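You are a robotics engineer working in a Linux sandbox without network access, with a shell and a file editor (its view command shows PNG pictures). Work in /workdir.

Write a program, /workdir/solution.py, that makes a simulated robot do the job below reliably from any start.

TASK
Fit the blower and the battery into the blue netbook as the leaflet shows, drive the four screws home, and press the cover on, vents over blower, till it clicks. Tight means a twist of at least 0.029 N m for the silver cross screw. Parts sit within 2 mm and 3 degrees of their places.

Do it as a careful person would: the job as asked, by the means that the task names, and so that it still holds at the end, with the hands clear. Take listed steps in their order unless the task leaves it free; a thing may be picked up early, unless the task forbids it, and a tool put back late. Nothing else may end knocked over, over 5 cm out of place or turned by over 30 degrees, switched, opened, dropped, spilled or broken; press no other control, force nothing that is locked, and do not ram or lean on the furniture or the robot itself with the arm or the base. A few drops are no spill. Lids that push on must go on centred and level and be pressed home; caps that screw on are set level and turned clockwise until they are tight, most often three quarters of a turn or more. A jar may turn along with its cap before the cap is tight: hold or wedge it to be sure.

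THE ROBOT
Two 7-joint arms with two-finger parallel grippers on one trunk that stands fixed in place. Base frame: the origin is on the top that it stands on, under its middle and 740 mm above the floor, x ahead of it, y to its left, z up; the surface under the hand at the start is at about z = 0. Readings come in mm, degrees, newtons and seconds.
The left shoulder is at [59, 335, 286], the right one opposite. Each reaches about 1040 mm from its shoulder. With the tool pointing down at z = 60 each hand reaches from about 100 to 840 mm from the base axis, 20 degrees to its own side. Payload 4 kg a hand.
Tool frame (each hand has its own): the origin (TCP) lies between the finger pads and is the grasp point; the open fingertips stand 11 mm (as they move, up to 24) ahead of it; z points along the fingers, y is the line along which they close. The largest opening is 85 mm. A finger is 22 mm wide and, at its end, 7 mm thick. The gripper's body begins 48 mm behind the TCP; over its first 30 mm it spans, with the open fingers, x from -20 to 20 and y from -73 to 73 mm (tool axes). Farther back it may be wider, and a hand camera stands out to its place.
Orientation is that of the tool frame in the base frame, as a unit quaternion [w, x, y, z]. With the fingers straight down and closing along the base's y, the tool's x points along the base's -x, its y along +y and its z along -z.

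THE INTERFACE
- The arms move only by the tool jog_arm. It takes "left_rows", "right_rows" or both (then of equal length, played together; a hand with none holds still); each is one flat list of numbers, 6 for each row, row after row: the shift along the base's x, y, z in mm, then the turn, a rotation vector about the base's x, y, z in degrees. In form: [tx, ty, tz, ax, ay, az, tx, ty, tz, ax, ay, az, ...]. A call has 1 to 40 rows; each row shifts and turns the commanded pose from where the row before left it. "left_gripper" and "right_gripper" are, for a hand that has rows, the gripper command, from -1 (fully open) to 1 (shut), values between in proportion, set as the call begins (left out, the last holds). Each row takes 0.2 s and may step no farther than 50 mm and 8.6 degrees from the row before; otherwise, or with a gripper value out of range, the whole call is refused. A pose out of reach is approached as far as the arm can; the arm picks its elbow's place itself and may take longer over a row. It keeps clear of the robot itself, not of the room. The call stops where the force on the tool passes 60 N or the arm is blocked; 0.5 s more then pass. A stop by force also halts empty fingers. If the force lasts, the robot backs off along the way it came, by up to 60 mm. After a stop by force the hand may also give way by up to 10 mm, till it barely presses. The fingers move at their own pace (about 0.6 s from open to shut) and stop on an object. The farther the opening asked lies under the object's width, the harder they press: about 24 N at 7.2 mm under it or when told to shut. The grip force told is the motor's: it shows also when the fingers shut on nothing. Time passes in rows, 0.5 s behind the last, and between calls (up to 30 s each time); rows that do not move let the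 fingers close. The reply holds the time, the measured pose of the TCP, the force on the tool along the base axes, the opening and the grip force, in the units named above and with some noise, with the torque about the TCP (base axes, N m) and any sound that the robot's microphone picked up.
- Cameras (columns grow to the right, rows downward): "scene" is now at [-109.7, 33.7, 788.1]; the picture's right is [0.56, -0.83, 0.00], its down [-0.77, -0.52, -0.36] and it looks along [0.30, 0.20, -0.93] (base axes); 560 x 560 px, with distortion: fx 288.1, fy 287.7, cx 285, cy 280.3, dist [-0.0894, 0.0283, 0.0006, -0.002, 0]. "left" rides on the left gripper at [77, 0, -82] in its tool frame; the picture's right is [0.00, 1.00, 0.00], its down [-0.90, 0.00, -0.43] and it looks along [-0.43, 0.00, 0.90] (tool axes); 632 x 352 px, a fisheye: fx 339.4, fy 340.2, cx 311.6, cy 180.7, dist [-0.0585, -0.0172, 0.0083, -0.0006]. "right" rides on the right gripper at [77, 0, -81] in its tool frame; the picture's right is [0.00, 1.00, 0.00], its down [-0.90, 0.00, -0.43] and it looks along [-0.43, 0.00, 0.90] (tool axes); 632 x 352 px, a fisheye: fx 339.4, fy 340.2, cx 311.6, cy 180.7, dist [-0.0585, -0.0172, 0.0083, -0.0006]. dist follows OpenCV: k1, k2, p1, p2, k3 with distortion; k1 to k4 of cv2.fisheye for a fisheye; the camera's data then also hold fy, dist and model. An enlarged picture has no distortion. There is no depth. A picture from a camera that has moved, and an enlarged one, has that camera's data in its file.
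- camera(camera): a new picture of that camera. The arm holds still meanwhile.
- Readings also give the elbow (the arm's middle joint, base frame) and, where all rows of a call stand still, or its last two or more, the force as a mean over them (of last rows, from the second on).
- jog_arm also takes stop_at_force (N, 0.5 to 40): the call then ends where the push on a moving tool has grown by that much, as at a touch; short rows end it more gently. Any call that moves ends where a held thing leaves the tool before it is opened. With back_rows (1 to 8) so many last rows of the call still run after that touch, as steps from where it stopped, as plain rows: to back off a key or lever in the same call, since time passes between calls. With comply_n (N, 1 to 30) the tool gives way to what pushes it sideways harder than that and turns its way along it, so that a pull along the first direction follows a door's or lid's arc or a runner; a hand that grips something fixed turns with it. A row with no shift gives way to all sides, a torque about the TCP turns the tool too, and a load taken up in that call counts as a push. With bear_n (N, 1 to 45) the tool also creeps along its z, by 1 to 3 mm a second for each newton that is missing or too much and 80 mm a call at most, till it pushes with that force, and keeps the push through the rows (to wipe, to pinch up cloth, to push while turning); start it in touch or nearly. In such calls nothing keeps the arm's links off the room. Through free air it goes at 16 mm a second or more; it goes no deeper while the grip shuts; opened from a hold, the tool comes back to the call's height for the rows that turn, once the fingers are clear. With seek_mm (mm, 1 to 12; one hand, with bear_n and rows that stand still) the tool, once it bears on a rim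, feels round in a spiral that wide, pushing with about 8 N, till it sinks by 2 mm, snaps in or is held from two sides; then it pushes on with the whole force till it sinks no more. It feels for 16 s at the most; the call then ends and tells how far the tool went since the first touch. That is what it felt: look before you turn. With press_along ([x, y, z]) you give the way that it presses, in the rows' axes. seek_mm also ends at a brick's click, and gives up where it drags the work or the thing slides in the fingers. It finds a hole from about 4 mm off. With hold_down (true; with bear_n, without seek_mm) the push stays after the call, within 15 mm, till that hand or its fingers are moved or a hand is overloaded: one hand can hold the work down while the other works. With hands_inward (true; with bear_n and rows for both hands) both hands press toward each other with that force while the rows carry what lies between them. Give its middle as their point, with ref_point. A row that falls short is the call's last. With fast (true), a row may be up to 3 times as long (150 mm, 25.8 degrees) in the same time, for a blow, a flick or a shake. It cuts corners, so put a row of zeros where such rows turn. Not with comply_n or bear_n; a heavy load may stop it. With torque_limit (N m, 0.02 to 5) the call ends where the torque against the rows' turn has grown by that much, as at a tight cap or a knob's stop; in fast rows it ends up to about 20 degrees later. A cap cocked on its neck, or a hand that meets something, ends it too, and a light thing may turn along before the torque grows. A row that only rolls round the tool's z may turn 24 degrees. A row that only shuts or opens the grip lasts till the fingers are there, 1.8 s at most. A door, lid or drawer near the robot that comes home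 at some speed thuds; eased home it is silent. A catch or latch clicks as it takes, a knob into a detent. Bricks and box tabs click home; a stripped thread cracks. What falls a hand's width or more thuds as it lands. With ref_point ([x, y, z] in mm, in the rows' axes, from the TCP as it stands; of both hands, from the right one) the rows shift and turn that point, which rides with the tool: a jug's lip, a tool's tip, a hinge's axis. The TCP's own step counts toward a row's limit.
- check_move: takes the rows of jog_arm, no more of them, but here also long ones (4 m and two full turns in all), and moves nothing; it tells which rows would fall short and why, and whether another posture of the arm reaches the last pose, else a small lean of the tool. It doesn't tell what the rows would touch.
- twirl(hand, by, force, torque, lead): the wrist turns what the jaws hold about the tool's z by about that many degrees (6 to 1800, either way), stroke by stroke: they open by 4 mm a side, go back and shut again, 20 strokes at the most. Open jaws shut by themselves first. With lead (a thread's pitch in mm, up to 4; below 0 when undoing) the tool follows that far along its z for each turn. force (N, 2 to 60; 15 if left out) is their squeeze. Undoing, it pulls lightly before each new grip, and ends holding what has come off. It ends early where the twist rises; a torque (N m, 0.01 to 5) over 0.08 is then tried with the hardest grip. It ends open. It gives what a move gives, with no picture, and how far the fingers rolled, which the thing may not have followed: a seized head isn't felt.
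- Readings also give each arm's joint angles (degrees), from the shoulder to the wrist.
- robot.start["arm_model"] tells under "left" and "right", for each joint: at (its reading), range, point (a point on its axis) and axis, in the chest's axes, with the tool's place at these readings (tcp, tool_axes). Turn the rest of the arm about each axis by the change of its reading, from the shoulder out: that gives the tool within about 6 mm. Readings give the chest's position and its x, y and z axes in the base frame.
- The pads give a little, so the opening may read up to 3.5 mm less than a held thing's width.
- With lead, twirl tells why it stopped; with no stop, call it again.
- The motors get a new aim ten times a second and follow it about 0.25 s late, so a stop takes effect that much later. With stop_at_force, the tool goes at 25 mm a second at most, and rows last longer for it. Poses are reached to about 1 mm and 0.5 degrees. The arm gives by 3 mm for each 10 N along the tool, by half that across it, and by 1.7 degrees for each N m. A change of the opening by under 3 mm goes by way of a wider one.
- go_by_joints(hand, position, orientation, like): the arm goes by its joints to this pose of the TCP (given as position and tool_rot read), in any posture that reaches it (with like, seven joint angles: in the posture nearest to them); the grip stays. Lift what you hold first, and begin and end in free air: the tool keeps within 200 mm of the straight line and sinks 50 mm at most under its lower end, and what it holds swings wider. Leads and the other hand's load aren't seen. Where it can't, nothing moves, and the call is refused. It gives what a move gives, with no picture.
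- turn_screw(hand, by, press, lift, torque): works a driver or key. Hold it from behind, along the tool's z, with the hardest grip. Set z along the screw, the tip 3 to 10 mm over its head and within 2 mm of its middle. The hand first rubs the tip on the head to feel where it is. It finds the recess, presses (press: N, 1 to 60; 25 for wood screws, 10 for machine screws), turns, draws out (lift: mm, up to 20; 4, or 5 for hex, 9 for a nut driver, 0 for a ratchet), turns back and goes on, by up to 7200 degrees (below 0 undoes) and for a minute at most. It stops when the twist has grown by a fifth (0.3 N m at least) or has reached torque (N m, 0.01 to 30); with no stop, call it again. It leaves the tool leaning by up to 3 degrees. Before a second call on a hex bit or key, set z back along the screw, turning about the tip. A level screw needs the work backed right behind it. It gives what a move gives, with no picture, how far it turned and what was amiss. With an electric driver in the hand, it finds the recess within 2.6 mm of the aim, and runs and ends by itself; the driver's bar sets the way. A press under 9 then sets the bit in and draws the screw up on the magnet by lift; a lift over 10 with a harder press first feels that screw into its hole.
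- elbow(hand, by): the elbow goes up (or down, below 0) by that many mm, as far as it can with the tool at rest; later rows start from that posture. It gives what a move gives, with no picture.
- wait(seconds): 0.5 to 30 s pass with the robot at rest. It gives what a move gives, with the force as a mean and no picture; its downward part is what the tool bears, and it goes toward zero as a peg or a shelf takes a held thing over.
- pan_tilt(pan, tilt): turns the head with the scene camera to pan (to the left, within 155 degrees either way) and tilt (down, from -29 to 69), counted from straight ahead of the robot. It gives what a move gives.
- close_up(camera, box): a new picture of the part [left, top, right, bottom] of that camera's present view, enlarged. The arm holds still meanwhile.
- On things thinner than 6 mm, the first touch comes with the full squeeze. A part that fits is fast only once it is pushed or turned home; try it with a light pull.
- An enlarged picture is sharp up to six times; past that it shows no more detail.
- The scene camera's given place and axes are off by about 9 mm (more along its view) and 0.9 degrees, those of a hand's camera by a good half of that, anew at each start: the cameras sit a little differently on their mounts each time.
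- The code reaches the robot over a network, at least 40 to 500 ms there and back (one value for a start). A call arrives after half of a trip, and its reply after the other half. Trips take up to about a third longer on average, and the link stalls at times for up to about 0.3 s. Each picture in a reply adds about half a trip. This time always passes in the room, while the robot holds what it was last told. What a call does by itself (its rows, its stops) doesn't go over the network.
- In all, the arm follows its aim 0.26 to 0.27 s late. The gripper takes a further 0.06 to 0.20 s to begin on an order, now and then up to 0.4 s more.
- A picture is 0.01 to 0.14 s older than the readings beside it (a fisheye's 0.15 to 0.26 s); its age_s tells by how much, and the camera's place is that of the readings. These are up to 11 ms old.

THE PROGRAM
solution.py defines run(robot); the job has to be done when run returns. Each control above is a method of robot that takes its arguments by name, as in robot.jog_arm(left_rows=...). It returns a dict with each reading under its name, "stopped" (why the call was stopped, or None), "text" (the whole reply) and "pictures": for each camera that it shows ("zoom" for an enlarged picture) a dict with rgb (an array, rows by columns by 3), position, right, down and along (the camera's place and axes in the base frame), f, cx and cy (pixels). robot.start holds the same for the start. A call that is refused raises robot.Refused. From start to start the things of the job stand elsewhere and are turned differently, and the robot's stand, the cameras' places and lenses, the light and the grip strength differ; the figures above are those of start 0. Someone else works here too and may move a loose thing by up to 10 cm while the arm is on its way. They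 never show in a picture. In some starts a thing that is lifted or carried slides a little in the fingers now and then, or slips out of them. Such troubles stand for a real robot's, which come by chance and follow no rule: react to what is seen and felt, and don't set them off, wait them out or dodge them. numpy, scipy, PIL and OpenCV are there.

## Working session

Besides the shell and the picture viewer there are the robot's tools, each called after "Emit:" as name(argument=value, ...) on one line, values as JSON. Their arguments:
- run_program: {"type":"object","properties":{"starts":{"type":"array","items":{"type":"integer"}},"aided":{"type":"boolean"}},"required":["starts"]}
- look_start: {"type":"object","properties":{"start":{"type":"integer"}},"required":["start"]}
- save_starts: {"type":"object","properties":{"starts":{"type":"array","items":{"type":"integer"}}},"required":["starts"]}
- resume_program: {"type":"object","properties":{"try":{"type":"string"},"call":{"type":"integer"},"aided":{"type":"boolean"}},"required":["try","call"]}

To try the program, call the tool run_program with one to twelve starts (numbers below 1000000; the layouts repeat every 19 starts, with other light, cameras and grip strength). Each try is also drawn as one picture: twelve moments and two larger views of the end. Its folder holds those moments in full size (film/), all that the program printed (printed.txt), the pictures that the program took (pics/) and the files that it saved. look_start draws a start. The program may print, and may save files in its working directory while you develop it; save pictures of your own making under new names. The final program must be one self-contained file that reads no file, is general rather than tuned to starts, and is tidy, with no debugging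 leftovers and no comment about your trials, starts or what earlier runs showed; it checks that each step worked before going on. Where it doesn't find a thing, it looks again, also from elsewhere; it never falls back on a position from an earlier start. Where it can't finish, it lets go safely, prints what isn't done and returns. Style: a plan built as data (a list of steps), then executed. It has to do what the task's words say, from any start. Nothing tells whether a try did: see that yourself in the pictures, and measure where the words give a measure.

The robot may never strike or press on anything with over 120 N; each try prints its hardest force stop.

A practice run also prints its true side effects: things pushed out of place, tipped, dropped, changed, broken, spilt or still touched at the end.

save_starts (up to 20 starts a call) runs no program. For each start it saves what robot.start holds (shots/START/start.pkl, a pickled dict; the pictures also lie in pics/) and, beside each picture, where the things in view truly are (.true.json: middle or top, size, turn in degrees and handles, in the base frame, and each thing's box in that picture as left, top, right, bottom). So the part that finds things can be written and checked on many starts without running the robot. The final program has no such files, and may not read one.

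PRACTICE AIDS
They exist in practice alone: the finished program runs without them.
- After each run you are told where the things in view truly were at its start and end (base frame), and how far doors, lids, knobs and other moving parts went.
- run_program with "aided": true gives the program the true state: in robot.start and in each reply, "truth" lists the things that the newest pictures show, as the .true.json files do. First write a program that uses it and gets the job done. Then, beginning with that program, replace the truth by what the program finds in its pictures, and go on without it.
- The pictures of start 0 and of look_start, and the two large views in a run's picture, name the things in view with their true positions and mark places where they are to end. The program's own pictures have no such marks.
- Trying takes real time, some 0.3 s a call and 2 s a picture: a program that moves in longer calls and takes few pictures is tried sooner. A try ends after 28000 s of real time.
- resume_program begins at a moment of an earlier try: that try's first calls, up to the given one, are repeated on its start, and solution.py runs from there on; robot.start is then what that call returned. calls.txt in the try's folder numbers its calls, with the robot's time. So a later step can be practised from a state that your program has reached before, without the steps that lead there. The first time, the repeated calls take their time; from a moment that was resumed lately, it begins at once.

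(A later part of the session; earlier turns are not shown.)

```bash
cd /workdir; cat src/i_handling.py
```

```text
# ---------------------------------------------------------------- picking up and putting down

# `after` is the shape in which the thing is put down, and the tool's pose in that.
Grasp = namedtuple("Grasp", "hand hold width posture after score")
Held = namedtuple("Held", "thing grip")
SPIRAL = [(0, 0)] + [(radius * np.cos(angle), radius * np.sin(angle)) for radius, count in ((1, 6), (2, 10))
                     for angle in np.arange(count) * 2 * np.pi / count]


class Handler(Bench):
    """Moves things about.

    `held` is the thing in the working hand with its pose in the tool's axes; `misses` are tool poses that got no grip.
    """

    def __init__(self, robot):
        super().__init__(robot)
        self.held, self.misses = None, []

    # -- choosing grips and places

    def near(self, thing, pose):
        """What the fingers' ends may come close to when they hold the thing at this pose."""
        known = [other.name for other in self.resting_things()]
        return ["table", thing.name] + [name for name, blocks in self.room.items() if any(
            block.distance(pose[:3, 3]) < (15 if name in known else 4) for block in blocks)]

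    def snags(self, thing, tools, opening):
        """A cost for each tool pose: for misses, and for how deep the fingers would be in other things as they shut."""
        zones = [(11, (-2, 0, 2, 4, 6.5), 0), (11, (9, 12), 14)] + [(12.5, (-4, -6), 0)] * (thing.name in SEATS)
        ends = np.vstack([corners(np.linspace(-half, half, 9), np.outer((-1, 1), opening / 2 + np.array(outward)).ravel(),
                                  (fingertips(opening) - back,)) for half, outward, back in zones])
        points = np.array([apply(tool, ends) for tool in tools])
        depths = np.maximum(self.relief(points, [thing]) - points[..., 2], 0).max(1)
        missed = sum(np.abs((tools - miss) / (0.15, 0.15, 0.15, 3)).max((1, 2)) < 1 for miss in self.misses)
        return 3 * depths + 15 * missed - UNFIT * (depths > 2.5) * (thing in self.screws)

    def placing(self, hand, thing, shape, hold, width, goal, near=None):
        """The stance in which the hand has the thing at the goal. A round thing may be turned."""
        yaws = np.arange(-180, 180, 15) if shape.model.round else np.zeros(1)
        return hand.stance([goal @ flat(yaw=yaw) @ hold for yaw in yaws], width + 8, 0.03 * np.abs(yaws),
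                           touching=self.near(thing, goal), rise=shape.rise, near=near)

    def best_grasp(self, thing, goal, shifting=False, hands=None, were=None):
        """The best way to take the thing so that the same hand can put it at `goal` (if one is given), or None.

        `were` is a shape and a pose to suppose for it.
        """
        shape, pose = were or (thing.shape, thing.pose)
        best, most = None, UNFIT / 2
        for hand in sorted(hands or self.hands.values(), key=lambda hand: hand is not self.hand):
            for holds in shape.holds:
                cost = holds.cost + 6 * (hand is not self.hand) + 4 * (not hand.calibrated)
                if most > 28 - cost or not holds.serve(shifting):
                    continue
                tools, opening = pose @ np.array(holds.poses), holds.width + shape.room
                start = hand.stance(tools, opening, self.snags(thing, tools, opening),
                                    touching=self.near(thing, pose), rise=shape.rise)
                score, hold = start.score - cost, inverse(pose) @ start.pose
                after = holds.turned or (shape, hold)
                if score > most and goal is not None:
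                    end = self.placing(hand, thing, *after, holds.width, goal, start.posture)
                    score = min(score, end.score - cost - self.snags(thing, start.pose[None], opening)[0])
                if score > most:
                    best, most = Grasp(hand, hold, holds.width, start.posture, after, score), score
        return best

    def free_places(self, thing, turns=(0, 45, -45, 90, -90, 135, -135, 180)):
        """Places to put the thing down: the stand that it came from, then bare spots of the table nearby."""
        if thing.base and thing.home is not None:
            yield thing.home
        spots = corners(range(40, 480, 20), range(-400, 800, 20), (10,))
        gaps = [block.distance(spots) for name, blocks in self.room.items()
                if name not in ("table", thing.name) for block in blocks]
        gaps += [length(spots[:, :2] - hand.linkage.shoulder[:2]) - 180 for hand in self.hands.values()]
        lack = np.maximum(thing.model.radius + 30 - np.min(gaps, 0), 0)
        pose, tried = self.held_pose if self.held else thing.pose, []
        for spot in spots[np.argsort(20 * lack + length(spots - pose[:3, 3]))]:
            if len(tried) < 12 and all(length(spot - other) > 70 for other in tried):
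                tried.append(spot)
                for turn in (0,) if thing.shape is SCREW_STANDS else turns:
                    yield flat(*spot[:2], 0, yaw_of(pose) + turn)

    def free_place(self, thing, suits):
        for place in filter(suits, self.free_places(thing)):
            return place
        raise OutOfReach(f"there is no place to which the {thing.name} can be brought")

    # -- picking up

    def confirm(self, thing, earlier):
        """With the fingers just over the thing: is it still there? If so, measure it in both pictures."""
        if thing in self.screws:
            return screw_shows(self.hand.look(thing.middle, 12), thing.pose)
        target = self.foot if thing is self.driver else thing
        view = self.hand.look(target.middle, target.model.radius + 10)
        fit = fit_lying(target.model, [earlier, view], target.pose, 2)
        if measure(target.model, [view], fit.pose, 1, np.zeros(6)).score < 0.4:
            return False
        self.note(target, fit.pose)
        return True

    def lower_fingers(self, shape, target):
        """Lower the open fingers round a thing; round a fallen one till they meet what it lies on. False if they snag."""
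        hand = self.hand
        hand.settle(flat(z=shape.rise) @ target, 1.2)
        met = hand.touch(shape.rise - 5, 4, step=3)
        short = (hand.pose - target)[2, 3]
        if shape.fallen:
            hand.settle(flat(z=max(short, 2) + 2 * met) @ target, 0.8)
            hand.touch(14, 1.5, step=0.5)
        elif not met or short < 4:
            hand.settle(flat(z=met * max(short + 0.7, 0)) @ target, 0.8)
        return shape.fallen or not met or short < 4

    def regrip_flats(self):
        """While the fingers are on the edges of the driver's eight-sided handle, turn them toward its flats."""
        hand, way = self.hand, -np.sign(self.hand.posture[6]) * self.hand.linkage.signs[6]
        for _ in range(3):
            before = hand.opening
            if before < FLATS + 0.5:
                return
            hand.fingers(FLATS + DRIVER_STANDS.room)
            hand.settle(hand.pose @ flat(yaw=way * (22.5 - np.degrees(np.arccos(min(before / EDGES, 1))))))
            hand.fingers(0)
            way *= -1 if hand.opening > before + 0.3 else 1

    def comes_loose(self, thing):
        """A light pull tells whether the fingers have caught more than the thing."""
        return (thing.shape is DRIVER_STANDS
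                or not self.hand.jog([[0, 0, 1.5, 0, 0, 0]] * 4, stop_at_force=thing.weight + 3)["stopped"])

    def take(self, thing, grasp, view):
        """Grip the thing and lift it. False if that didn't work."""
        hand, shape = grasp.hand, thing.shape
        self.use(hand)
        hand.fingers(grasp.width + shape.room)
        hand.approach(Stance(thing.pose @ grasp.hold, grasp.posture, 0), shape.rise)
        if not (shape.fallen or self.confirm(thing, view)):
            return False
        target = thing.pose @ grasp.hold
        if self.lower_fingers(shape, target):
            hand.fingers(0)
            if shape is DRIVER_STANDS:
                self.regrip_flats()
            grip = inverse(grasp.after[1]) if shape.fallen else inverse(hand.pose) @ thing.pose
            if abs(hand.opening - grasp.width) < (3.4 if shape.fallen else 2) and self.comes_loose(thing):
                self.lift_off(thing, grasp.after[0], grip)
                return True
            hand.fingers(grasp.width + shape.room)
        self.misses.append(target)
        hand.lift(shape.rise)
        return False

    def lift_off(self, thing, shape, grip):
        self.vacate(thing)
        if thing.home is None:
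            thing.home = thing.pose
        thing.shape, thing.seat = shape, None
        self.driver_stowed &= thing is not self.driver
        grip[1, 3] *= not thing.model.round
        self.hold(thing, grip)
        self.hand.lift(shape.rise)

    def screw_in_the_way(self, part, view, goal, shifting):
        """A screw that stands on the blower or the battery, or so near that the part can't be gripped."""
        if part not in (self.blower, self.battery):
            return None
        for base, reach in ((0, 20), (part.middle[2], 0)):
            for head in filter(is_screw, screw_heads([view], part.middle, part.model.radius + reach, base, 12)):
                pose = self.resting(view, head.pose, SCREW.level)
                if abs(pose[2, 3] - base) < 4 and self.may_be_screw(pose):
                    self.note_screw(SCREW_STANDS, pose)
        screw = min(self.screws, key=lambda screw: part.body.distance(screw.pose[:3, 3]), default=None)
        gap = part.body.distance(screw.pose[:3, 3]) if screw else np.inf
        on_top = gap < 2 and screw.pose[2, 3] > part.pose[2, 3] + 4
        return screw if on_top or gap < 40 and not self.best_grasp(part, goal, shifting) else None

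    def sight(self, thing):
        if thing in self.screws:
            return self.locate_screw(thing)
        return self.check_foot() if thing.shape is DRIVER_STANDS else self.locate(thing)

    def pick(self, thing, goal, shifting=False, hands=None):
        """Take the thing with a hand that can bring it to the goal. If none can, it is first put somewhere else."""
        for _ in range(5):
            shape, grasp = thing.shape, self.best_grasp(thing, goal, shifting, hands)
            chosen = grasp.hand if grasp else self.hand
            self.use(chosen)
            view = self.sight(thing)
            if thing.shape is not shape:
                raise Trouble(f"the {thing.name} doesn't rest as it seemed to")
            screw = self.screw_in_the_way(thing, view, goal, shifting)
            grasp = self.best_grasp(thing, goal, shifting, hands)
            if screw:
                self.move_aside(screw, self.hole(1, SCREW_SET))
            elif grasp is None and (shifting or shape is DRIVER_STANDS):
                raise OutOfReach(f"the {thing.name} is out of reach")
            elif grasp is None:
                self.move_aside(thing, goal)
            elif grasp.hand in (chosen, self.hand) and self.take(thing, grasp, view):
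                return
        if thing in self.screws:
            self.dismiss(thing)
        raise Trouble(f"the {thing.name} could not be gripped")

    # -- holding

    def hold(self, thing, grip):
        self.held, self.hand.load = Held(thing, grip), thing.shape.balls(grip)

    @property
    def held_pose(self):
        return self.hand.pose @ self.held.grip

    def holds(self, thing):
        return self.held is not None and self.held.thing is thing

    def shift_held(self, shift):
        """The held thing has turned out to be this far from where it was thought to be."""
        self.hold(self.held.thing, inverse(self.hand.pose) @ flat(*shift) @ self.held_pose)

    def stance_for(self, goal):
        thing, grip = self.held
        return self.placing(self.hand, thing, thing.shape, inverse(grip), self.hand.opening, goal)

    def carry(self, goal):
        """Bring the held thing over the goal."""
        stance = self.stance_for(goal)
        if stance.posture is None:
            raise Trouble(f"the {self.held.thing.name} can't be brought to its place as it is held")
        self.hand.approach(stance, self.held.thing.shape.rise)

    def check_grip(self):
        """Measure how a flat part sits in the fingers. Gives the picture with the part marked as hidden."""
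        hand, part = self.hand, self.held.thing
        view = hand.look(apply(hand.pose, (part.model.radius / 3, 0, 30)), 150, at_load=True)
        pivot = hand.pose @ flat(z=fingertips(hand.opening) - 4)
        sag, droops = (3, (0, -3, 3)) if part is self.cover else (0.7, (0,))
        starts = [(pivot @ frame((slide, 0, 0), (droop, 0, 0)) @ inverse(pivot) @ self.held_pose, reach)
                  for droop in droops for slide, reach in ((0, 2.5), (0, 7), (-4.5, 2.5), (4.5, 2.5))]
        fit = max((measure(part.model, [view], start, reach, (3, 0.3, 1.5, sag, 3, 0.7), pivot) for start, reach in starts),
                  key=lambda fit: fit.score)
        if fit.score > 0.5:
            self.hold(part, inverse(hand.pose) @ fit.pose)
        view.hide(part.shape.blocks(self.held_pose)[0].corners())
        return view

    def check_driver(self, reach=8):
        """Measure how the driver sits in the fingers. Gives the picture, or None if the driver doesn't show."""
        hand, pivot = self.hand, self.hand.pose @ flat(z=8)
        if tilt_of(self.held.grip @ DOWN) < 25:
            view = hand.look(apply(self.held_pose, (0, 0, 12)), 21 + reach, at_load=True)
            fit = measure(DRIVER, [view], self.held_pose, reach, (0, 0.3, 0, 0.3, 4, 0), pivot)
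            fit = fit._replace(pose=driver_by_its_collar(view, hand.pose, fit.pose))
        else:
            view = hand.look(apply(self.held_pose, (0, 0, 30)), 50, at_load=True)
            fit = max((measure(LYING_DRIVER, [view], swung(self.held_pose, pivot, swing) @ inverse(DRIVER_LAID), 4,
                               (1, 0.5, 1, 0.5, 4, 0.5), pivot) for swing in range(-16, 17, 4)), key=lambda fit: fit.score)
            fit = fit._replace(pose=fit.pose @ DRIVER_LAID)
        if fit.score < 0.5:
            return None
        self.hold(self.driver, inverse(hand.pose) @ fit.pose)
        return view

    # -- putting down

    def hold_at(self, pose, within=0.6):
        """Move the held thing to a pose close by. A round thing stays turned as it is."""
        if self.held.thing.model.round:
            pose = pose @ flat(yaw=yaw_of(inverse(pose) @ self.held_pose))
        self.hand.settle(pose @ inverse(self.held.grip), within)

    def feel(self, goal, above, force, below=3):
        """Lower the held thing from `above` over the goal till it meets something. Gives the height that is left."""
        self.hold_at(flat(z=above) @ goal)
        self.hand.touch(above + below, force, step=0.6)
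        return (self.held_pose - goal)[2, 3]

    def ease_in(self, goal, above, force, slack, step):
        """Lower the held thing into its seat, trying round about if it rides up. True once it is down."""
        for dx, dy in np.multiply(SPIRAL, step):
            left = self.feel(flat(dx, dy) @ goal, above, force)
            if left < slack:
                return True
            self.hand.lift(2)
            above = left + 2
        return False

    def release(self):
        thing, pose = self.held.thing, self.held_pose
        self.held = None
        self.note(thing, pose)
        self.hand.fingers(self.hand.opening + 9)
        self.hand.lift(thing.shape.rise)

    def set_down(self, place):
        thing = self.held.thing
        self.carry(place)
        if thing.name in SEATS:
            self.check_grip()
        self.feel(place, 8, 1.5, below=8)
        self.release()
        self.note(thing, flat(*thing.pose[:2, 3], place[2, 3], yaw_of(thing.pose)))

    def move_aside(self, thing, goal):
        """Put the thing on a free place from which it can be brought to `goal`."""
        def suits(place):
            grasp = apart(place, thing.pose) > 25 and self.best_grasp(thing, place, shifting=True)
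            return grasp and self.best_grasp(thing, goal, were=(grasp.after[0], place))

        if not self.best_grasp(thing, None, shifting=True):
            raise OutOfReach(f"the {thing.name} is out of reach")
        place = self.free_place(thing, suits)
        self.pick(thing, place, shifting=True)
        self.set_down(place)

    def stow_driver(self):
        """Stand the held driver in its foot. The hand feels for the hole, and gives way if the collar sticks."""
        for slack in (4, 7, 11):
            self.locate(self.foot)
            goal = flat(*self.foot.pose[:2, 3], DRIVER_REST)
            self.carry(goal)
            self.check_driver()
            self.feel(goal, 42, 3)
            for least, manner in ((11, {"seek_mm": 4}), (11, {"seek_mm": 2}), (4, {"comply_n": 1})):
                if (self.held_pose - goal)[2, 3] > least:
                    self.hand.jog([[0] * 6] * 5, bear_n=5, press_along=[0, 0, -1], **manner)
            if (self.held_pose - goal)[2, 3] < slack:
                self.driver_yaw, self.driver_stowed = yaw_of(self.held_pose), True
                self.release()
                self.check_foot()
                return
            self.hand.lift(45)
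        raise Trouble("the screwdriver doesn't go into its foot")

    def put_away(self):
        """Put down what is held: the driver into its foot, if it can, and anything else on a free place."""
        if self.held.thing.shape is DRIVER_STANDS:
            self.stow_driver()
        else:
            self.set_down(self.free_place(self.held.thing, lambda place: self.stance_for(place).score > 0))

    def note_slip(self):
        """The held thing has left the fingers, about where they are now."""
        thing, pose = self.held.thing, self.held_pose
        self.held = None
        if thing in self.screws:
            self.forget(thing)
            self.suspect(pose)
        elif thing.shape is DRIVER_STANDS and apart(pose, self.foot.pose) < 6 and pose[2, 3] < 36:
            self.driver_stowed = True
            self.note(self.foot, self.foot.pose)
        elif thing is self.driver:
            self.lose_driver(pose)
        else:
            self.note(thing, flat(*pose[:2, 3], self.relief(pose[:3, 3]), yaw_of(pose)))
```

```bash
cd /workdir; cat src/j_fitting.py src/k_plan.py
```

```text
# ---------------------------------------------------------------- the steps of the job

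PRESS, TWIST, HOVER = 6, 0.07, 16
BARE_FLOOR = (((-110, -42), (-108, -78)), ((-75, -10), (-45, -10)), ((75, -10), (45, -10)), ((110, -42), (108, -78)))
Driving = namedtuple("Driving", "stance stroke score")


class Fitter(Handler):
    """Does the steps. `tight` are the holes whose screws are home; `trouble` is what has last gone wrong."""

    def __init__(self, robot):
        super().__init__(robot)
        self.tight, self.trouble, self.reachable, self.pressed = set(), None, False, False

    # -- making room

    def in_reach(self, shift):
        """Could the hands fit the battery and drive all screws with ease, were the netbook so much farther away?"""
        battery, netbook, hands = self.battery, self.netbook.pose @ flat(0, shift), self.hands.values()
        return (any(self.placing(hand, battery, battery.shape, holds.poses[0], holds.width, netbook @ SEATS["battery"]).score > 20
                    for hand in hands for holds in battery.shape.holds if not holds.spare)
                and all(any(self.driving(hand, netbook @ flat(*hole, HEAD_HOME), inverse(DRIVER_HOLD)).score > -7 for hand in hands)
                        for hole in HOLES))

    def make_reachable(self):
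        """Draw a netbook that lies too close to a shoulder a little way off, with the fingertips inside its far wall."""
        shift = next(filter(self.in_reach, (0, 20, 25)), 30)
        if shift:
            self.locate(self.netbook)
            self.poke([self.netbook.pose @ hold((8, 80, 17.5), yaw, 0, 0) for yaw in (0, 180)], self.netbook, 25)
            if self.hand.touch(25, 4, step=3):
                raise Trouble("the fingers don't get into the netbook")
        self.reachable = True
        if shift:
            away = np.r_[self.netbook.pose[:3, 1], 0, 0, 0]
            self.hand.jog([away * (shift + 11) / 20] * 20, stop_at_force=30)
            self.hand.jog([-2 * away] * 2)
            self.hand.lift(30)
            self.note(self.netbook, self.netbook.pose @ flat(0, shift))
            self.locate(self.netbook)

    def poke(self, tools, thing, rise):
        """Bring a hand's shut fingers `rise` over the best of these tool poses on the thing."""
        stances = {hand: hand.stance(tools, 0, 15 * (hand is not self.hand), touching=self.near(thing, thing.pose), rise=rise)
                   for hand in self.hands.values()}
        hand = max(stances, key=lambda hand: stances[hand].score)
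        if stances[hand].posture is None:
            raise OutOfReach(f"the {thing.name} is out of reach")
        self.use(hand)
        hand.fingers(0)
        hand.approach(stances[hand], rise)
        hand.settle(flat(z=rise) @ stances[hand].pose, 1)

    def strays(self):
        """The loose screws that have fallen over or are not on the table; the highest first."""
        return sorted((screw for screw in self.screws if screw.shape.fallen or screw.pose[2, 3] > 3),
                      key=lambda screw: -screw.pose[2, 3])

    def stand_stray(self):
        """Stand a stray screw on the table."""
        screw, hole = self.strays()[0], self.hole(1, SCREW_SET)
        self.locate_screw(screw)
        if screw not in self.strays():
            return
        if not self.best_grasp(screw, None, shifting=True) and not self.best_grasp(screw, None):
            return self.make_way(screw)
        places = list(itertools.islice(filter(lambda place: self.best_grasp(screw, hole, were=(SCREW_STANDS, place)),
                                              self.free_places(screw, turns=(0,))), 4))
        if not places:
            raise OutOfReach("there is no free place for a screw")
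        place = next((place for place in places if self.best_grasp(screw, place)), places[0])
        self.pick(screw, place)
        self.set_down(place)

    def make_way(self, screw):
        """Take away what keeps the fingers from a screw: first the screws that stand in the battery, then the part."""
        part = min((self.blower, self.battery, self.cover), key=lambda part: part.body.distance(screw.pose[:3, 3]))
        if part.body.distance(screw.pose[:3, 3]) > 25 or part is self.battery and min(self.heights.values(), default=99) < HEAD_SET:
            self.dismiss(screw)
        elif part is self.battery and self.heights:
            index, _ = self.heights.popitem()
            self.move_aside(self.note_screw(SCREW_STANDS, self.hole(index, SCREW_SET)), self.hole(index, SCREW_SET))
        else:
            self.move_aside(part, self.netbook.pose @ SEATS[part.name])

    # -- the parts

    def bring(self, part):
        """Hold the part over its place, with both it and the netbook measured. Gives the place."""
        seat = SEATS[part.name]
        self.pick(part, self.netbook.pose @ seat)
        for _ in range(3):
            self.carry(self.netbook.pose @ seat)
            view = self.check_grip()
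            if part is self.cover or self.track_netbook(view):
                return self.netbook.pose @ seat
            self.locate(self.netbook)
        raise Trouble(f"the netbook doesn't show under the {part.name}")

    def press(self, force):
        self.hand.jog([[0] * 6] * 5, bear_n=force, press_along=[0, 0, -1])
        self.hand.nudge(self.hand.pose)

    def sits(self, part):
        """Measure whether the part is in its place, and note it."""
        part.seat = None
        view = self.locate(part)
        if part is not self.cover and not self.track_netbook(view):
            self.locate(self.netbook)
        seat = inverse(self.netbook.pose) @ part.pose
        error = inverse(SEATS[part.name]) @ seat
        slack = 4 if part is self.cover and self.clicked() else 1
        if length(error[:2, 3]) < 1.5 * slack and error[2, 3] < 1.3 * slack and length(turn_of(error)) < 2 * slack:
            self.note(part, part.pose, seat)
        return part.seat is not None

    def check_seated(self, part):
        if not self.sits(part):
            raise Trouble(f"the {part.name} doesn't sit in its place")

    def fit_part(self, part):
        """Put the blower or the battery into its bay."""
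        if not self.ease_in(self.bring(part), 10, 3, 1.5, 0.7):
            raise Trouble(f"the {part.name} doesn't go into its bay")
        self.press(8)
        self.release()
        self.check_seated(part)

    # -- setting screws

    def set_screw(self, index):
        """Stand the nearest loose screw in a hole."""
        screw = min(self.screws, key=lambda screw: apart(screw.pose, self.hole(index, 0)))
        self.pick(screw, self.hole(index, SCREW_SET))
        hand = self.hand
        self.carry(self.hole(index, SCREW_SET))
        if not self.track_netbook(hand.look(apply(hand.pose, (0, 0, 40)), 110)):
            self.locate(self.netbook)
            self.carry(self.hole(index, SCREW_SET))
        beside = flat(*3.7 * hand.pose[:2, 1]) @ self.hole(index, TAB_TOP)
        self.shift_held((0, 0, -self.feel(beside, 6, 2, below=5)))
        hand.lift(2)
        head = apply(self.held_pose, (0, 0, SCREW.level))
        seen = screw_heads([hand.look(head, 14, at_load=True)], head, 4, self.held_pose[2, 3])
        if seen and seen[0].ring > 0.6:
            self.shift_held((seen[0].pose - self.held_pose)[:3, 3])
        if not self.ease_in(self.hole(index, SCREW_SET), 5.2, 2, 1.5, 0.8):
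            raise Trouble("the screw doesn't find its hole")
        self.release()
        self.forget(screw)
        self.heights[index] = HEAD_SET
        self.check_hole(index)

    def check_hole(self, index):
        """See that a screw stands in this hole."""
        for last_try in (False, True):
            head = self.hole(index, self.heights[index])
            self.face(head[:3, 3], 170, 12 * last_try)
            seen = screw_heads([self.hand.look(head[:3, 3], 17)], head[:3, 3], 5, head[2, 3] - SCREW.level)
            if seen and seen[0].ring > 0.68 and seen[0].cross > 0.15 and apart(seen[0].pose, head) < 1.5 + last_try:
                return
            if not last_try:
                self.locate(self.netbook)
        del self.heights[index]
        self.suspect(head)
        raise Trouble("the screw doesn't stand in its hole")

    # -- driving screws

    def retrieve_driver(self):
        self.pick(self.driver, flat(*self.foot.pose[:2, 3], DRIVER_REST))
        self.stow_driver()

    def driving(self, hand, tip, grip):
        """The stance at the start of each stroke, and its length. The driver leans a little where the arm needs that."""
        best = Driving(None, 0, UNFIT / 2)
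        for cost, lean, stroke in sorted((4 * lean + 12 * (stroke < 180), lean, stroke)
                                         for lean in range(0, 9, 2) for stroke in (180, 90)):
            if best.score > 28 - cost:
                break
            options = itertools.product(range(0, 360, 30 if lean else 360), range(0, 360, 15))
            stance = hand.stance([tip @ flat(yaw=way) @ frame(turn=(lean, 0, 0)) @ flat(yaw=yaw) @ inverse(grip)
                                  for way, yaw in options], FLATS, cost, rise=20, stroke=stroke, spindle=grip)
            best = max(best, Driving(stance, stroke, stance.score), key=lambda driving: driving.score)
        return best

    def driver_askew(self):
        """Has the driver slid or swung so far in the fingers that it needs a new grip?"""
        grip = DRIVER_HOLD @ self.held.grip
        return tilt_of(grip) > 7 or length(apply(grip, DRIVER_HOLD[:3, 3]) - DRIVER_HOLD[:3, 3]) > 9

    def take_driver(self, index):
        """Have the driver, well gripped, in a hand that can drive this screw."""
        home, tip = flat(*self.foot.pose[:2, 3], DRIVER_REST), self.hole(index, HEAD_HOME)
        scores = {hand: self.driving(hand, tip, inverse(DRIVER_HOLD)).score + 12 * bool(len(hand.load))
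                  for hand in self.hands.values() if self.best_grasp(self.driver, home, hands=[hand], were=(DRIVER_STANDS, home))}
        hand = max(scores, key=scores.get, default=None)
        if hand is None or scores[hand] < UNFIT / 4:
            raise OutOfReach("no hand can reach both the screwdriver and the screw")
        if self.held and (hand is not self.hand or self.driver_askew()
                          or self.driving(hand, tip, self.held.grip).stance is None):
            self.stow_driver()
        if not self.held:
            self.pick(self.driver, home, hands=[hand])

    def gauge_driver(self, index, axis):
        """Find the driver's tip: by a picture, and by a touch on the netbook's floor beside the screw."""
        hand = self.hand
        floors = [flat(*apply(self.netbook.pose, (*spot, FLOOR))) @ axis for spot in BARE_FLOOR[index]]
        floor = floors[hand.linkage.solve(np.array(floors) @ inverse(self.held.grip), hand.posture[2])[1].argmax()]
        hand.lift(max(12, 44 - self.held_pose[2, 3]))
        self.hold_at(flat(z=34) @ floor, 2)
        self.check_driver()
        self.hold_at(flat(z=34) @ floor, 1)
        hand.touch(24, 2, step=2)
        hand.lift(3)
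        self.shift_held((0, 0, -self.feel(floor, self.held_pose[2, 3] - FLOOR, 2, below=8)))
        hand.lift(32)
        if not self.check_driver():
            raise Trouble("the screwdriver doesn't show in the fingers")

    def aim_at_screw(self, head):
        """From one picture: how the driver sits in the fingers, and where the screw's head is now.

        None if the driver has slid.
        """
        before, view = self.held_pose, self.check_driver(3)
        if view is None or apart(before, self.held_pose) > 2.5:
            return None
        seen = screw_heads([view], head, 4, head[2] - SCREW.level)
        if not seen or seen[0].ring < 0.55:
            raise Trouble("the screw is not under the screwdriver")
        return np.r_[seen[0].pose[:2, 3], head[2]]

    def drive_screw(self, index):
        """Turn the screw in, stroke by stroke, till it is down and has stopped two strokes by its twist.

        When a stroke ends at a height that doesn't fit, the driver may have slid and is gauged anew.
        """
        if not self.held:
            self.check_hole(index)
        self.take_driver(index)
        hand = self.hand
        for _ in range(2):
            stance, stroke, _ = self.driving(hand, self.hole(index, HEAD_HOME), self.held.grip)
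            if stance is None:
                raise Trouble("the screw can't be reached as the screwdriver is held")
            hand.approach(stance, 22)
            if self.track_netbook(hand.look(apply(hand.pose, (0, 0, 70)), 110)):
                break
            self.locate(self.netbook)
        axis = frame(turn=turn_of(stance.pose @ self.held.grip))
        head, stops, gauged = self.hole(index, self.heights[index])[:3, 3], 0, False
        for _ in range(4500 // stroke):
            fresh = not gauged
            if fresh:
                self.gauge_driver(index, axis)
            if self.driver_askew():
                raise Trouble("the screwdriver has slid in the fingers")
            hover = flat(*head) @ axis @ flat(z=HOVER) @ inverse(self.held.grip)
            if abs(hand.posture[2]) > 30:
                hand.approach(Stance(hover, stance.posture, 0), 15)
            hand.settle(hover, 3)
            aim = self.aim_at_screw(head)
            gauged = aim is not None
            if gauged:
                head = aim
                top, tight = self.stroke(flat(*head) @ axis, stroke)
                gauged = -1.2 < top - head[2] < 0.9 and (top < HEAD_HOME + 1.2 or not tight)
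                if gauged or fresh:
                    self.heights[index] = head[2] = np.clip(top, HEAD_HOME, HEAD_SET)
                stops = stops + 1 if tight and gauged else 0
            if stops == 2:
                self.tight.add(index)
                return hand.lift(12)
            hand.roll((yaw_of(inverse(self.held_pose) @ axis) + 90) % 360 - 90, self.held_pose)
        raise Trouble("the screw doesn't get tight")

    def stroke(self, head, angle):
        """Set the bit on the head, turn it and lift it. Gives the head's height, and whether the twist rose."""
        hand = self.hand
        hand.settle(head @ flat(z=2.5) @ inverse(self.held.grip), 1)
        reply = hand.roll(-angle, self.held_pose, [[0] * 6] * 3, bear_n=PRESS, torque_limit=TWIST, comply_n=2)
        top = self.held_pose[2, 3] + RECESS
        if top < HEAD_HOME + 1.2 or reply["stopped"]:
            self.draw_out()
        hand.nudge(flat(*(max(top, head[2, 3]) + HOVER - self.held_pose[2, 3]) * head[:3, 2]) @ hand.pose)
        return top, "torque" in (reply["stopped"] or "")

    def draw_out(self):
        """Take the twist off the bit and lift it out of the head, so that the netbook doesn't come along."""
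        up = [*self.held_pose[:3, 2], 0, 0, 0]
        for back in (2, 2, -2, 4):
            self.hand.roll(back, self.held_pose, [up])
            if not self.hand.jog([up] * 7, stop_at_force=4)["stopped"]:
                return

    # -- the cover

    def clicked(self):
        """Has the cover been heard to snap on, and not to pop off since?"""
        return self.link.heard.rfind("snap") > self.link.heard.rfind("pop")

    def take_cover_off(self):
        self.move_aside(self.cover, self.netbook.pose @ SEATS["cover"])

    def lay_cover(self):
        """Lay the cover on the netbook and press it down while it is held."""
        if self.netbook.body.distance(self.cover.shape.balls(self.cover.pose)[:, :3] * (1, 1, 0.3)).min() < 0:
            if self.sits(self.cover):
                return
            self.take_cover_off()
        self.check_seated(self.blower)
        self.link.heard = ""
        if not self.ease_in(self.bring(self.cover), 12, 3, 3.5, 1) and not self.clicked():
            raise Trouble("the cover doesn't go down")
        for force in (8, 14, 22):
            if not self.clicked():
                self.press(force)
        self.release()
        self.check_seated(self.cover)

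    def press_cover(self):
        """Press the middle of the cover home. If it doesn't click, take it off again."""
        self.poke([self.cover.pose @ hold((0, 0, 6), yaw, lean, 0) for yaw in range(0, 360, 30) for lean in (0, 10)], self.cover, 15)
        self.hand.touch(22, 4)
        for force in (20, 30, 40):
            self.press(force)
            if self.clicked():
                break
        self.hand.lift(30)
        self.pressed = self.clicked()
        if not self.pressed:
            self.take_cover_off()

    # -- when a step has gone wrong

    def recover(self):
        """Take stock of what the hand holds, raise it clear and empty it."""
        had_driver = self.holds(self.driver)
        if self.held and not len(self.hand.load):
            self.note_slip()
        if self.holds(self.cover) and self.clicked():
            self.release()
        if self.hand and self.hand.pose[2, 3] < 160:
            with contextlib.suppress(Stuck):
                if not self.held:
                    self.hand.fingers(min(self.hand.opening + 9, 85))
                self.hand.lift(35)
        if self.held:
            self.put_away()
        elif had_driver and self.driver_stowed:
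            self.check_foot()
        self.trouble = None

    def give_up(self):
        """Put down what is held, if need be just anywhere, and take the hands away."""
        with contextlib.suppress(Trouble):
            self.recover()
        with contextlib.suppress(Trouble):
            if self.held and len(self.hand.load):
                self.set_down(self.free_place(self.held.thing, lambda place: self.stance_for(place).score > -20))
        with contextlib.suppress(Trouble):
            self.park()


# ---------------------------------------------------------------- the plan

# The first step that isn't done is always the next one, so a mishap leads back to the steps that mend it.
Step = namedtuple("Step", "words done action tries")


def make_plan(fitter):
    def fitted(part):
        return lambda: part.seat is not None

    holes = range(len(HOLES))
    return [
        Step("raise the hand clear and empty it", lambda: not fitter.trouble, fitter.recover, 60),
        Step("look at the table", lambda: fitter.looked, fitter.look_round, 3),
        Step("pick up the fallen screwdriver", lambda: not fitter.driver.shape.fallen, fitter.retrieve_driver, 10),
        Step("look for a missing screw", fitter.leads_followed, fitter.follow_leads, 30),
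        Step("stand stray screws on the table", lambda: not fitter.strays(), fitter.stand_stray, 30),
        Step("bring the netbook within reach", lambda: fitter.reachable, fitter.make_reachable, 3),
        Step("fit the blower", fitted(fitter.blower), partial(fitter.fit_part, fitter.blower), 10),
        Step("fit the battery", fitted(fitter.battery), partial(fitter.fit_part, fitter.battery), 10),
        Step("find the screws", lambda: fitter.screws or len(fitter.heights) == len(holes), fitter.plan_search, 3),
        *[Step(f"stand a screw in hole {index + 1}", partial(contains, fitter.heights, index),
               partial(fitter.set_screw, index), 12) for index in holes],
        *[Step(f"drive the screw in hole {index + 1} home", partial(contains, fitter.tight, index),
               partial(fitter.drive_screw, index), 8) for index in holes],
        Step("put the screwdriver back", lambda: fitter.driver_stowed, fitter.stow_driver, 5),
        Step("lay the cover on", fitted(fitter.cover), fitter.lay_cover, 8),
        Step("press the cover till it clicks", lambda: fitter.pressed and fitter.clicked(), fitter.press_cover, 4),
        Step("take the hands away", fitter.parked, fitter.park, 4)]


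def execute(plan, fitter):
    """Work till every step is done, or till trying leads nowhere. Gives what has last gone wrong in that case."""
    runs, failures_in_a_row, last = Counter(), 0, "a step had no effect"
    while step := next((step for step in plan if not step.done()), None):
        runs[step.words] += 1
        if runs[step.words] > step.tries or failures_in_a_row > 5:
            return last
        try:
            step.action()
            failures_in_a_row = 0
        except Exception as trouble:
            fitter.trouble = last = f"{step.words}: {trouble}"
            failures_in_a_row += 1
    return None


def run(robot):
    fitter = Fitter(robot)
    plan = make_plan(fitter)
    trouble = execute(plan, fitter)
    if trouble is None:
        print("All steps are done.")
        return
    fitter.give_up()
    print(f"Stopped ({trouble}). Not done: " + "; ".join(step.words for step in plan if not step.done()) + ".")
```

```bash
cd /workdir; cat src/h_bench.py
```

```text
# ---------------------------------------------------------------- knowing where things are

WORK_LOW, WORK_HIGH = (-60, -620), (540, 950)
TILE = 65


class Bench:
    """The robot at its table, and what it knows of the things there.

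    `screws` are the loose ones; `heights` has the head's height for each hole with a screw in it.
    `leads` are searches, each with its place, that may turn up a missing screw.
    """

    def __init__(self, robot):
        self.link, self.hands = Link(robot), {}
        self.room = {"table": [box(flat(), (-2000, 2000), (-2000, 2000), (-100, 0))], "trunk": TRUNK}
        for side in ("right", "left"):
            self.hands[side] = Hand(self.link, side, self.hands, self.room)
        self.head = Head(self.link, "scene", self.hands)
        self.things = things_of_the_job()
        self.netbook, self.blower, self.battery, self.cover, self.foot, self.driver = self.things
        self.screws, self.heights, self.leads, self.no_screws, self.numbers = [], {}, [], [], itertools.count(1)
        self.overview, self.viewpoints = [], [(0, 0), (30, 20), (-30, -15)] * 3
        self.hand, self.looked = None, False
        self.driver_stowed, self.driver_yaw = True, 0.0

    def note(self, thing, pose, seat=None):
        """Remember where a thing is. `seat` is its pose in the netbook, once it is fitted there."""
        if thing is self.netbook:
            pose = flat(*pose[:2, 3], 0, yaw_of(pose))
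        if thing.name in self.room and apart(thing.pose, pose) > 20:
            self.vacate(thing)
        thing.pose, thing.seat = pose, seat
        self.room[thing.name] = thing.shape.blocks(pose)
        if thing is self.foot and self.driver_stowed:
            self.note(self.driver, flat(*pose[:2, 3], DRIVER_REST, self.driver_yaw))
        if thing is self.netbook:
            for part in self.things:
                if part.seat is not None:
                    self.note(part, pose @ part.seat, part.seat)

    def vacate(self, thing):
        """The thing has left its place. The stand that it may have lain on is still there."""
        if thing.base and thing.home is None:
            self.terrain.add(thing.body.corners())
        del self.room[thing.name]

    @property
    def terrain(self):
        return self.room["clutter"][0]

    def resting_things(self):
        return [thing for thing in self.things + self.screws if thing.name in self.room]

    def known_boxes(self):
        """Boxes round the things that are known, without the screws but with the netbook's mat."""
        return [box(self.netbook.pose, *MAT_SPANS)] + [
            block for thing in self.things for block in self.room.get(thing.name, ())]

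    def relief(self, points, without=()):
        """The height of what lies at these places."""
        local = apply(inverse(self.netbook.pose), points)[..., :2]
        tops = MAT_SPANS[2][1] * np.all(np.abs(local) < (MAT_SPANS[0][1], MAT_SPANS[1][1]), -1)
        for thing in self.resting_things():
            if thing not in without:
                own = apply(inverse(thing.pose), points)
                tops = np.maximum(tops, thing.model.heights(own) + (points - own)[..., 2])
        for index, hole in enumerate(HOLES):
            tops = np.where(length(local - hole) < 3, self.heights.get(index, SCREW_SET), tops)
        return tops

    def hole(self, index, height):
        """The middle of a standoff; once the battery is in, midway between that and the middle of its tab."""
        middle = apply(self.netbook.pose, (*HOLES[index], 0))
        if self.battery.seat is not None:
            middle = (middle + apply(self.battery.pose, (*TABS[index], 0))) / 2
        return flat(*middle[:2], height)

    # -- the two arms

    def park(self):
        """Both arms out of the way. One may have to wait for the other."""
        for hand in self.hands.values():
            with contextlib.suppress(Trouble):
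                hand.park()
        for hand in self.hands.values():
            hand.park()

    def parked(self):
        return all(hand.parked for hand in self.hands.values())

    def other(self, hand):
        return next(other for other in self.hands.values() if other is not hand)

    def use(self, hand):
        """Let this hand work, with the other one parked."""
        if len(self.other(hand).load):
            raise OutOfReach("the hand that holds something can't get there")
        self.other(hand).park()
        self.hand = hand
        if not hand.calibrated:
            self.calibrate(hand)

    def face(self, point, distance, slant=0):
        """Bring the working hand's camera to face the point, or else the other hand's."""
        try:
            self.use(self.hand)
            self.hand.face(point, distance, slant)
        except OutOfReach:
            self.use(self.other(self.hand))
            self.hand.face(point, distance, slant)

    def calibrate(self, hand):
        """Learn how the hand's camera sits on its mount, from views of the netbook with the wrist rolled."""
        for _ in range(3):
            views, way = [], -1 if hand.posture[6] < 0 else 1
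            for distance, slant, roll in ((200, 20, 120), (290, 0, 40), (190, 25, -40), (230, -15, -120)):
                hand.face(self.netbook.middle, distance, slant, roll=way * roll)
                if not views:
                    self.spot(self.netbook, [hand.look(self.netbook.middle, 290)], 130)
                views.append(self.hide_parts(hand.look(self.netbook.middle, 190)))
            middle = self.netbook.middle[:2]
            fits = [search(NETBOOK, [view], middle - 30, middle + 30, 0) for view in views]
            seen = [fit.pose if fit else self.netbook.pose for fit in fits]
            fit = measure(NETBOOK, views, self.netbook.pose, 6, (10, 10, 1, 0, 0, 5), mount=hand.mount, seen=seen)
            if fit.score > 0.7:
                hand.calibrated = True
                return self.note(self.netbook, fit.pose)
            hand.mount[:] = 0
        raise Trouble(f"the {hand.side} camera's pictures of the netbook don't agree")

    def calibrate_head(self):
        """Correct the head camera so that it sees the netbook where a hand has measured it."""
        views = [view for view in self.overview if view.mount is self.head.mount]
        seen = search(NETBOOK, views, self.netbook.middle[:2] - 40, self.netbook.middle[:2] + 40, 0)
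        if seen:
            self.head.mount[:3] += (self.netbook.pose - seen.pose)[:3, 3] @ self.head.carrier[:3, :3]
            measure(NETBOOK, views, self.netbook.pose, 6, np.zeros(6), mount=self.head.mount)

    # -- seeing the whole table

    def survey(self):
        """Pictures of the whole table: from the head, and from each hand where its arm hides the table.

        Each survey is taken from a little elsewhere than the last.
        """
        pan, slant = self.viewpoints.pop(0)
        self.park()
        self.head.face(pan, 69)
        views = [self.head.look((330, y, 0), 400) for y in (0, -620, 620)]
        self.overview = balanced(views + [self.head.look((x, y, 0), 150) for y in range(-560, 841, 280) for x in (85, 365)])
        if "walls" not in self.room:
            self.room.update(surroundings(self.overview, []))
        left_wall = self.room["walls"][1].corners()[:, 1].min()
        for side, y in (("left", np.clip(left_wall - 330, 300, 620)), ("right", -460)):
            hand = self.hands[side]
            hand.face((170, y, 0), 450, slant, yaws=(-15, 0, 15, 165, 180, 195))
            self.overview += balanced(hand.look((130, y + dy, 0), radius) for dy, radius in ((0, 330), (-150, 160), (130, 160)))
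            hand.park()

    def find_things(self):
        """Find the loose things and all obstacles in the survey's pictures."""
        for thing in self.things:
            if thing.seat is None and thing.shape is not DRIVER_STANDS and (thing.pose is None or thing.name in self.room):
                fit = self.seek(thing, self.overview, WORK_LOW, WORK_HIGH, thing.base)
                if fit and (thing.pose is None or apart(fit.pose, thing.pose) > 8):
                    self.note(thing, flat(*fit.pose[:2, 3], thing.base, yaw_of(fit.pose)))
        self.room.update(surroundings(self.overview, self.known_boxes()))
        for view in self.overview:
            if any(hand.calibrated and view.mount is hand.mount for hand in self.hands.values()):
                self.terrain.carve(view)
        for right, left in itertools.pairwise(np.linspace(WORK_LOW[1], WORK_HIGH[1], 5)):
            self.note_specks(self.overview, (WORK_LOW[0], right), (WORK_HIGH[0], left))

    def look_round(self):
        for hand in self.hands.values():
            with contextlib.suppress(Trouble):
                hand.lift(70)
        self.survey()
        fit = search(NETBOOK, self.overview, WORK_LOW, WORK_HIGH, 0)
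        if fit is None:
            raise Trouble("the netbook is not in sight")
        self.note(self.netbook, fit.pose)
        self.use(self.hands["right"])
        self.calibrate_head()
        self.find_things()
        for thing in self.things:
            if thing.pose is None:
                self.locate(self.foot if thing is self.driver else thing)
        self.looked = True

    # -- seeing one thing

    def seek(self, thing, views, low, high, base):
        if thing is self.driver:
            return fallen_driver(views, low, high, self.relief(apply(thing.pose, rect(0, 50, -3, 3) @ np.eye(2, 3)), [thing]).max())
        return search(thing.model, views, low, high, base)

    def spot(self, thing, views, margin):
        """Note the thing's pose if the views show it within `margin` of where it was, be it higher or lower."""
        middle, fits = thing.pose[:2, 3], []
        for base in [thing.pose[2, 3]] + [0, 10, 20] * (thing.name in SEATS):
            if not any(fit.score > 0.75 for fit in fits):
                fits += filter(None, [self.seek(thing, views, middle - margin, middle + margin, base)])
        if fits:
            self.note(thing, max(fits, key=lambda fit: fit.score).pose, thing.seat)
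        return bool(fits)

    def hide_parts(self, view):
        """Mark where the view shows things that lie in the netbook."""
        for part in (self.blower, self.battery):
            if part.name in self.room and self.netbook.body.distance(part.pose[:3, 3]) < 0:
                view.hide(part.body.corners())
        return view

    def track_netbook(self, view):
        """Refine the netbook's pose from a picture of a part of it. False if it isn't where it was."""
        fit = measure(NETBOOK, [self.hide_parts(view)], self.netbook.pose, 2, (0.7, 0.7, 0, 0, 0, 0.2))
        if fit.score > 0.6:
            self.note(self.netbook, fit.pose)
        return fit.score > 0.6

    def view_of(self, thing, margin, slant=0):
        """A picture from above of the thing and of `margin` round it."""
        radius = thing.model.radius + margin
        least, slant = (260, slant + 20) if thing is self.foot else (170, slant)
        self.face(thing.middle, np.clip(2 * radius - 50, least, 430), slant)
        view = self.hand.look(thing.middle, radius)
        self.terrain.carve(view)
        return view

    def locate(self, thing):
        """Measure the thing from close by, looking farther afield if need be. Gives the picture.

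        With something in the hand the arm stays low, and takes no survey.
        """
        for last_try, slant in ((False, 0), (False, 0), (False, 12), (True, -12)):
            if thing.pose is not None:
                before, view = thing.pose, self.view_of(thing, 25, slant)
                if self.spot(thing, [view], 25):
                    if apart(before, thing.pose) < 20:
                        return view
                    continue
                margin = 240 if thing is self.driver else 130
                if self.spot(thing, [self.view_of(thing, margin, slant)], margin):
                    continue
            if self.viewpoints and not (last_try or len(self.hand.load)):
                self.survey()
                self.find_things()
        raise Trouble(f"the {thing.name} is not in sight")

    def check_foot(self):
        """Measure the foot and see whether the screwdriver stands in it. Gives the picture."""
        view = self.locate(self.foot)
        neck = apply(self.foot.pose, corners((-3, 0, 3), (-3, 0, 3), range(31, 62, 2)))
        if is_handle(view.sample(neck[None])[0]).mean() < 0.05:
            self.lose_driver(self.foot.pose)
            raise Trouble("the screwdriver is not in its foot")
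        return view

    def lose_driver(self, pose):
        self.driver.shape, self.driver_stowed = DRIVER_LIES, False
        self.note(self.driver, flat(*pose[:2, 3]))

    # -- seeing screws

    def note_screw(self, shape, pose):
        """The loose screw at this pose, be it known or new."""
        screw = next((screw for screw in self.screws if apart(screw.pose, pose) < 7), None)
        if screw is None:
            screw = Thing(f"screw {next(self.numbers)}", shape)
            self.screws.append(screw)
        screw.shape = shape
        self.note(screw, pose)
        return screw

    def forget(self, screw):
        self.screws.remove(screw)
        self.room.pop(screw.name, None)

    def dismiss(self, screw):
        """What was taken for a screw is none, or is gone."""
        self.forget(screw)
        self.no_screws.append(screw.pose)

    def may_be_screw(self, pose):
        taken = self.no_screws + [self.hole(index, 0) for index in self.heights]
        return all(apart(pose, other) > 5 for other in taken)

    def note_specks(self, views, low, high):
        for own in by_camera(views):
            for pose in (flat(*spot) for spot in specks(own, low, high, self.known_boxes())):
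                if self.may_be_screw(pose) and all(apart(pose, screw.pose) > 18 for screw in self.screws):
                    self.note_screw(SCREW_STANDS, pose)

    def resting(self, view, pose, level):
        """Where a screw rests that shows at this pose, with its top `level` over that."""
        pixel, bases = view.pixels(apply(pose, (0, 0, level))), np.arange(0, 30, 0.2)
        tops = np.array([view.ground(pixel, base + level) for base in bases])
        best = np.argmin(10 * np.abs(self.relief(tops, self.screws) - bases) + np.abs(bases - pose[2, 3]))
        return flat(*tops[best, :2], bases[best], yaw_of(pose))

    def screws_in(self, view, place, radius):
        """The shapes and poses of the loose screws that the view shows within `radius` of a place."""
        heads = screw_heads([view], place, radius, place[2], 3 + radius // 4)
        seen = [(SCREW_LIES, pose) for pose in lying_screws(view, place, radius, place[2])]
        seen += [(SCREW_STANDS, head.pose) for head in heads if is_screw(head)]
        seen += [(SCREW_ON_ITS_HEAD, head_down_screw(view, head)) for head in heads]
        found = []
        for shape, pose in seen:
            if pose is not None:
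                pose = self.resting(view, pose, shape.model.level)
                if self.may_be_screw(pose) and all(apart(pose, other) > 6 for _, other in found):
                    found.append((shape, pose))
        return found

    def locate_screw(self, screw):
        """Measure a screw from close by, however it rests. Gives the picture."""
        for slant in (0, 15, -10):
            before, view = screw.pose, self.view_of(screw, 18, slant)
            seen = self.screws_in(view, screw.pose[:3, 3], 16)
            if seen:
                screw.shape, pose = min(seen, key=lambda entry: apart(entry[1], screw.pose))
                screw.sure = True
                self.note(screw, pose)
                if slant or abs(pose - before)[2, 3] < 4:
                    return view
        self.dismiss(screw)
        self.suspect(screw.pose, screw.sure)
        raise Trouble("a screw is not where it was")

    def scan(self, x, y):
        """Look for screws on a stretch of bare table, from a slant, which shows their shanks."""
        self.face(np.array([x, y, 0]), 330, 30)
        views = balanced(self.hand.look((x + dx, y + dy, 0), 85) for dx, dy in corners((-65, 65), (-65, 65)))
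        self.note_specks(views, (x - 150, y - 150), (x + 150, y + 150))

    def comb(self, x, y):
        """Look for screws from close by, whatever they lie on."""
        around = corners(*[np.arange(-30, 31, 10)] * 2, (0,)) + (x, y, 0)
        place = np.array([x, y, np.median(self.relief(around, self.screws))])
        self.face(place, 170)
        for shape, pose in self.screws_in(self.hand.look(place, 45), place, 42):
            self.note_screw(shape, pose)

    def suspect(self, pose, sure=True):
        """A screw is missing, perhaps near this pose. If it surely was there, that is the first place to search."""
        middle, *tiles = sorted(corners(*[(-TILE, 0, TILE)] * 2) + pose[:2, 3], key=lambda tile: length(tile - pose[:2, 3]))
        leads = [(self.comb, middle), (self.scan, middle), *[(self.comb, tile) for tile in tiles]]
        self.leads = leads + self.leads if sure else self.leads + leads[1:2]

    def plan_search(self):
        """Leads for the whole table, for the netbook and for the surroundings of each other thing."""
        self.no_screws, middle = [], self.netbook.middle[:2]
        shift = np.random.default_rng(next(self.numbers)).uniform(-20, 20, 2)
        stretches = sorted(corners((90, 330), middle[1] + np.arange(-700, 300, 240)) + shift,
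                           key=lambda spot: length(spot - (100, middle[1] - 280)))
        tiles = [apply(self.netbook.pose, corners(np.arange(-2.5, 3) * TILE, np.arange(-1.5, 2) * TILE, (0,))),
                 *[apply(thing.pose, corners(*[(-TILE / 2, TILE / 2)] * 2, (0,))) for thing in (self.foot, self.cover)],
                 apply(self.battery.home, corners(np.arange(-1.5, 2) * TILE, (-TILE / 2, TILE / 2), (0,)))]
        self.leads = [(self.scan, spot) for spot in stretches] + [(self.comb, tile[:2] + shift) for tile in np.vstack(tiles)]

    def leads_followed(self):
        return not self.leads or len(self.screws) + len(self.heights) >= len(HOLES)

    def follow_leads(self):
        while not self.leads_followed():
            look, (x, y) = self.leads.pop(0)
            with contextlib.suppress(OutOfReach):
                look(x, y)
```

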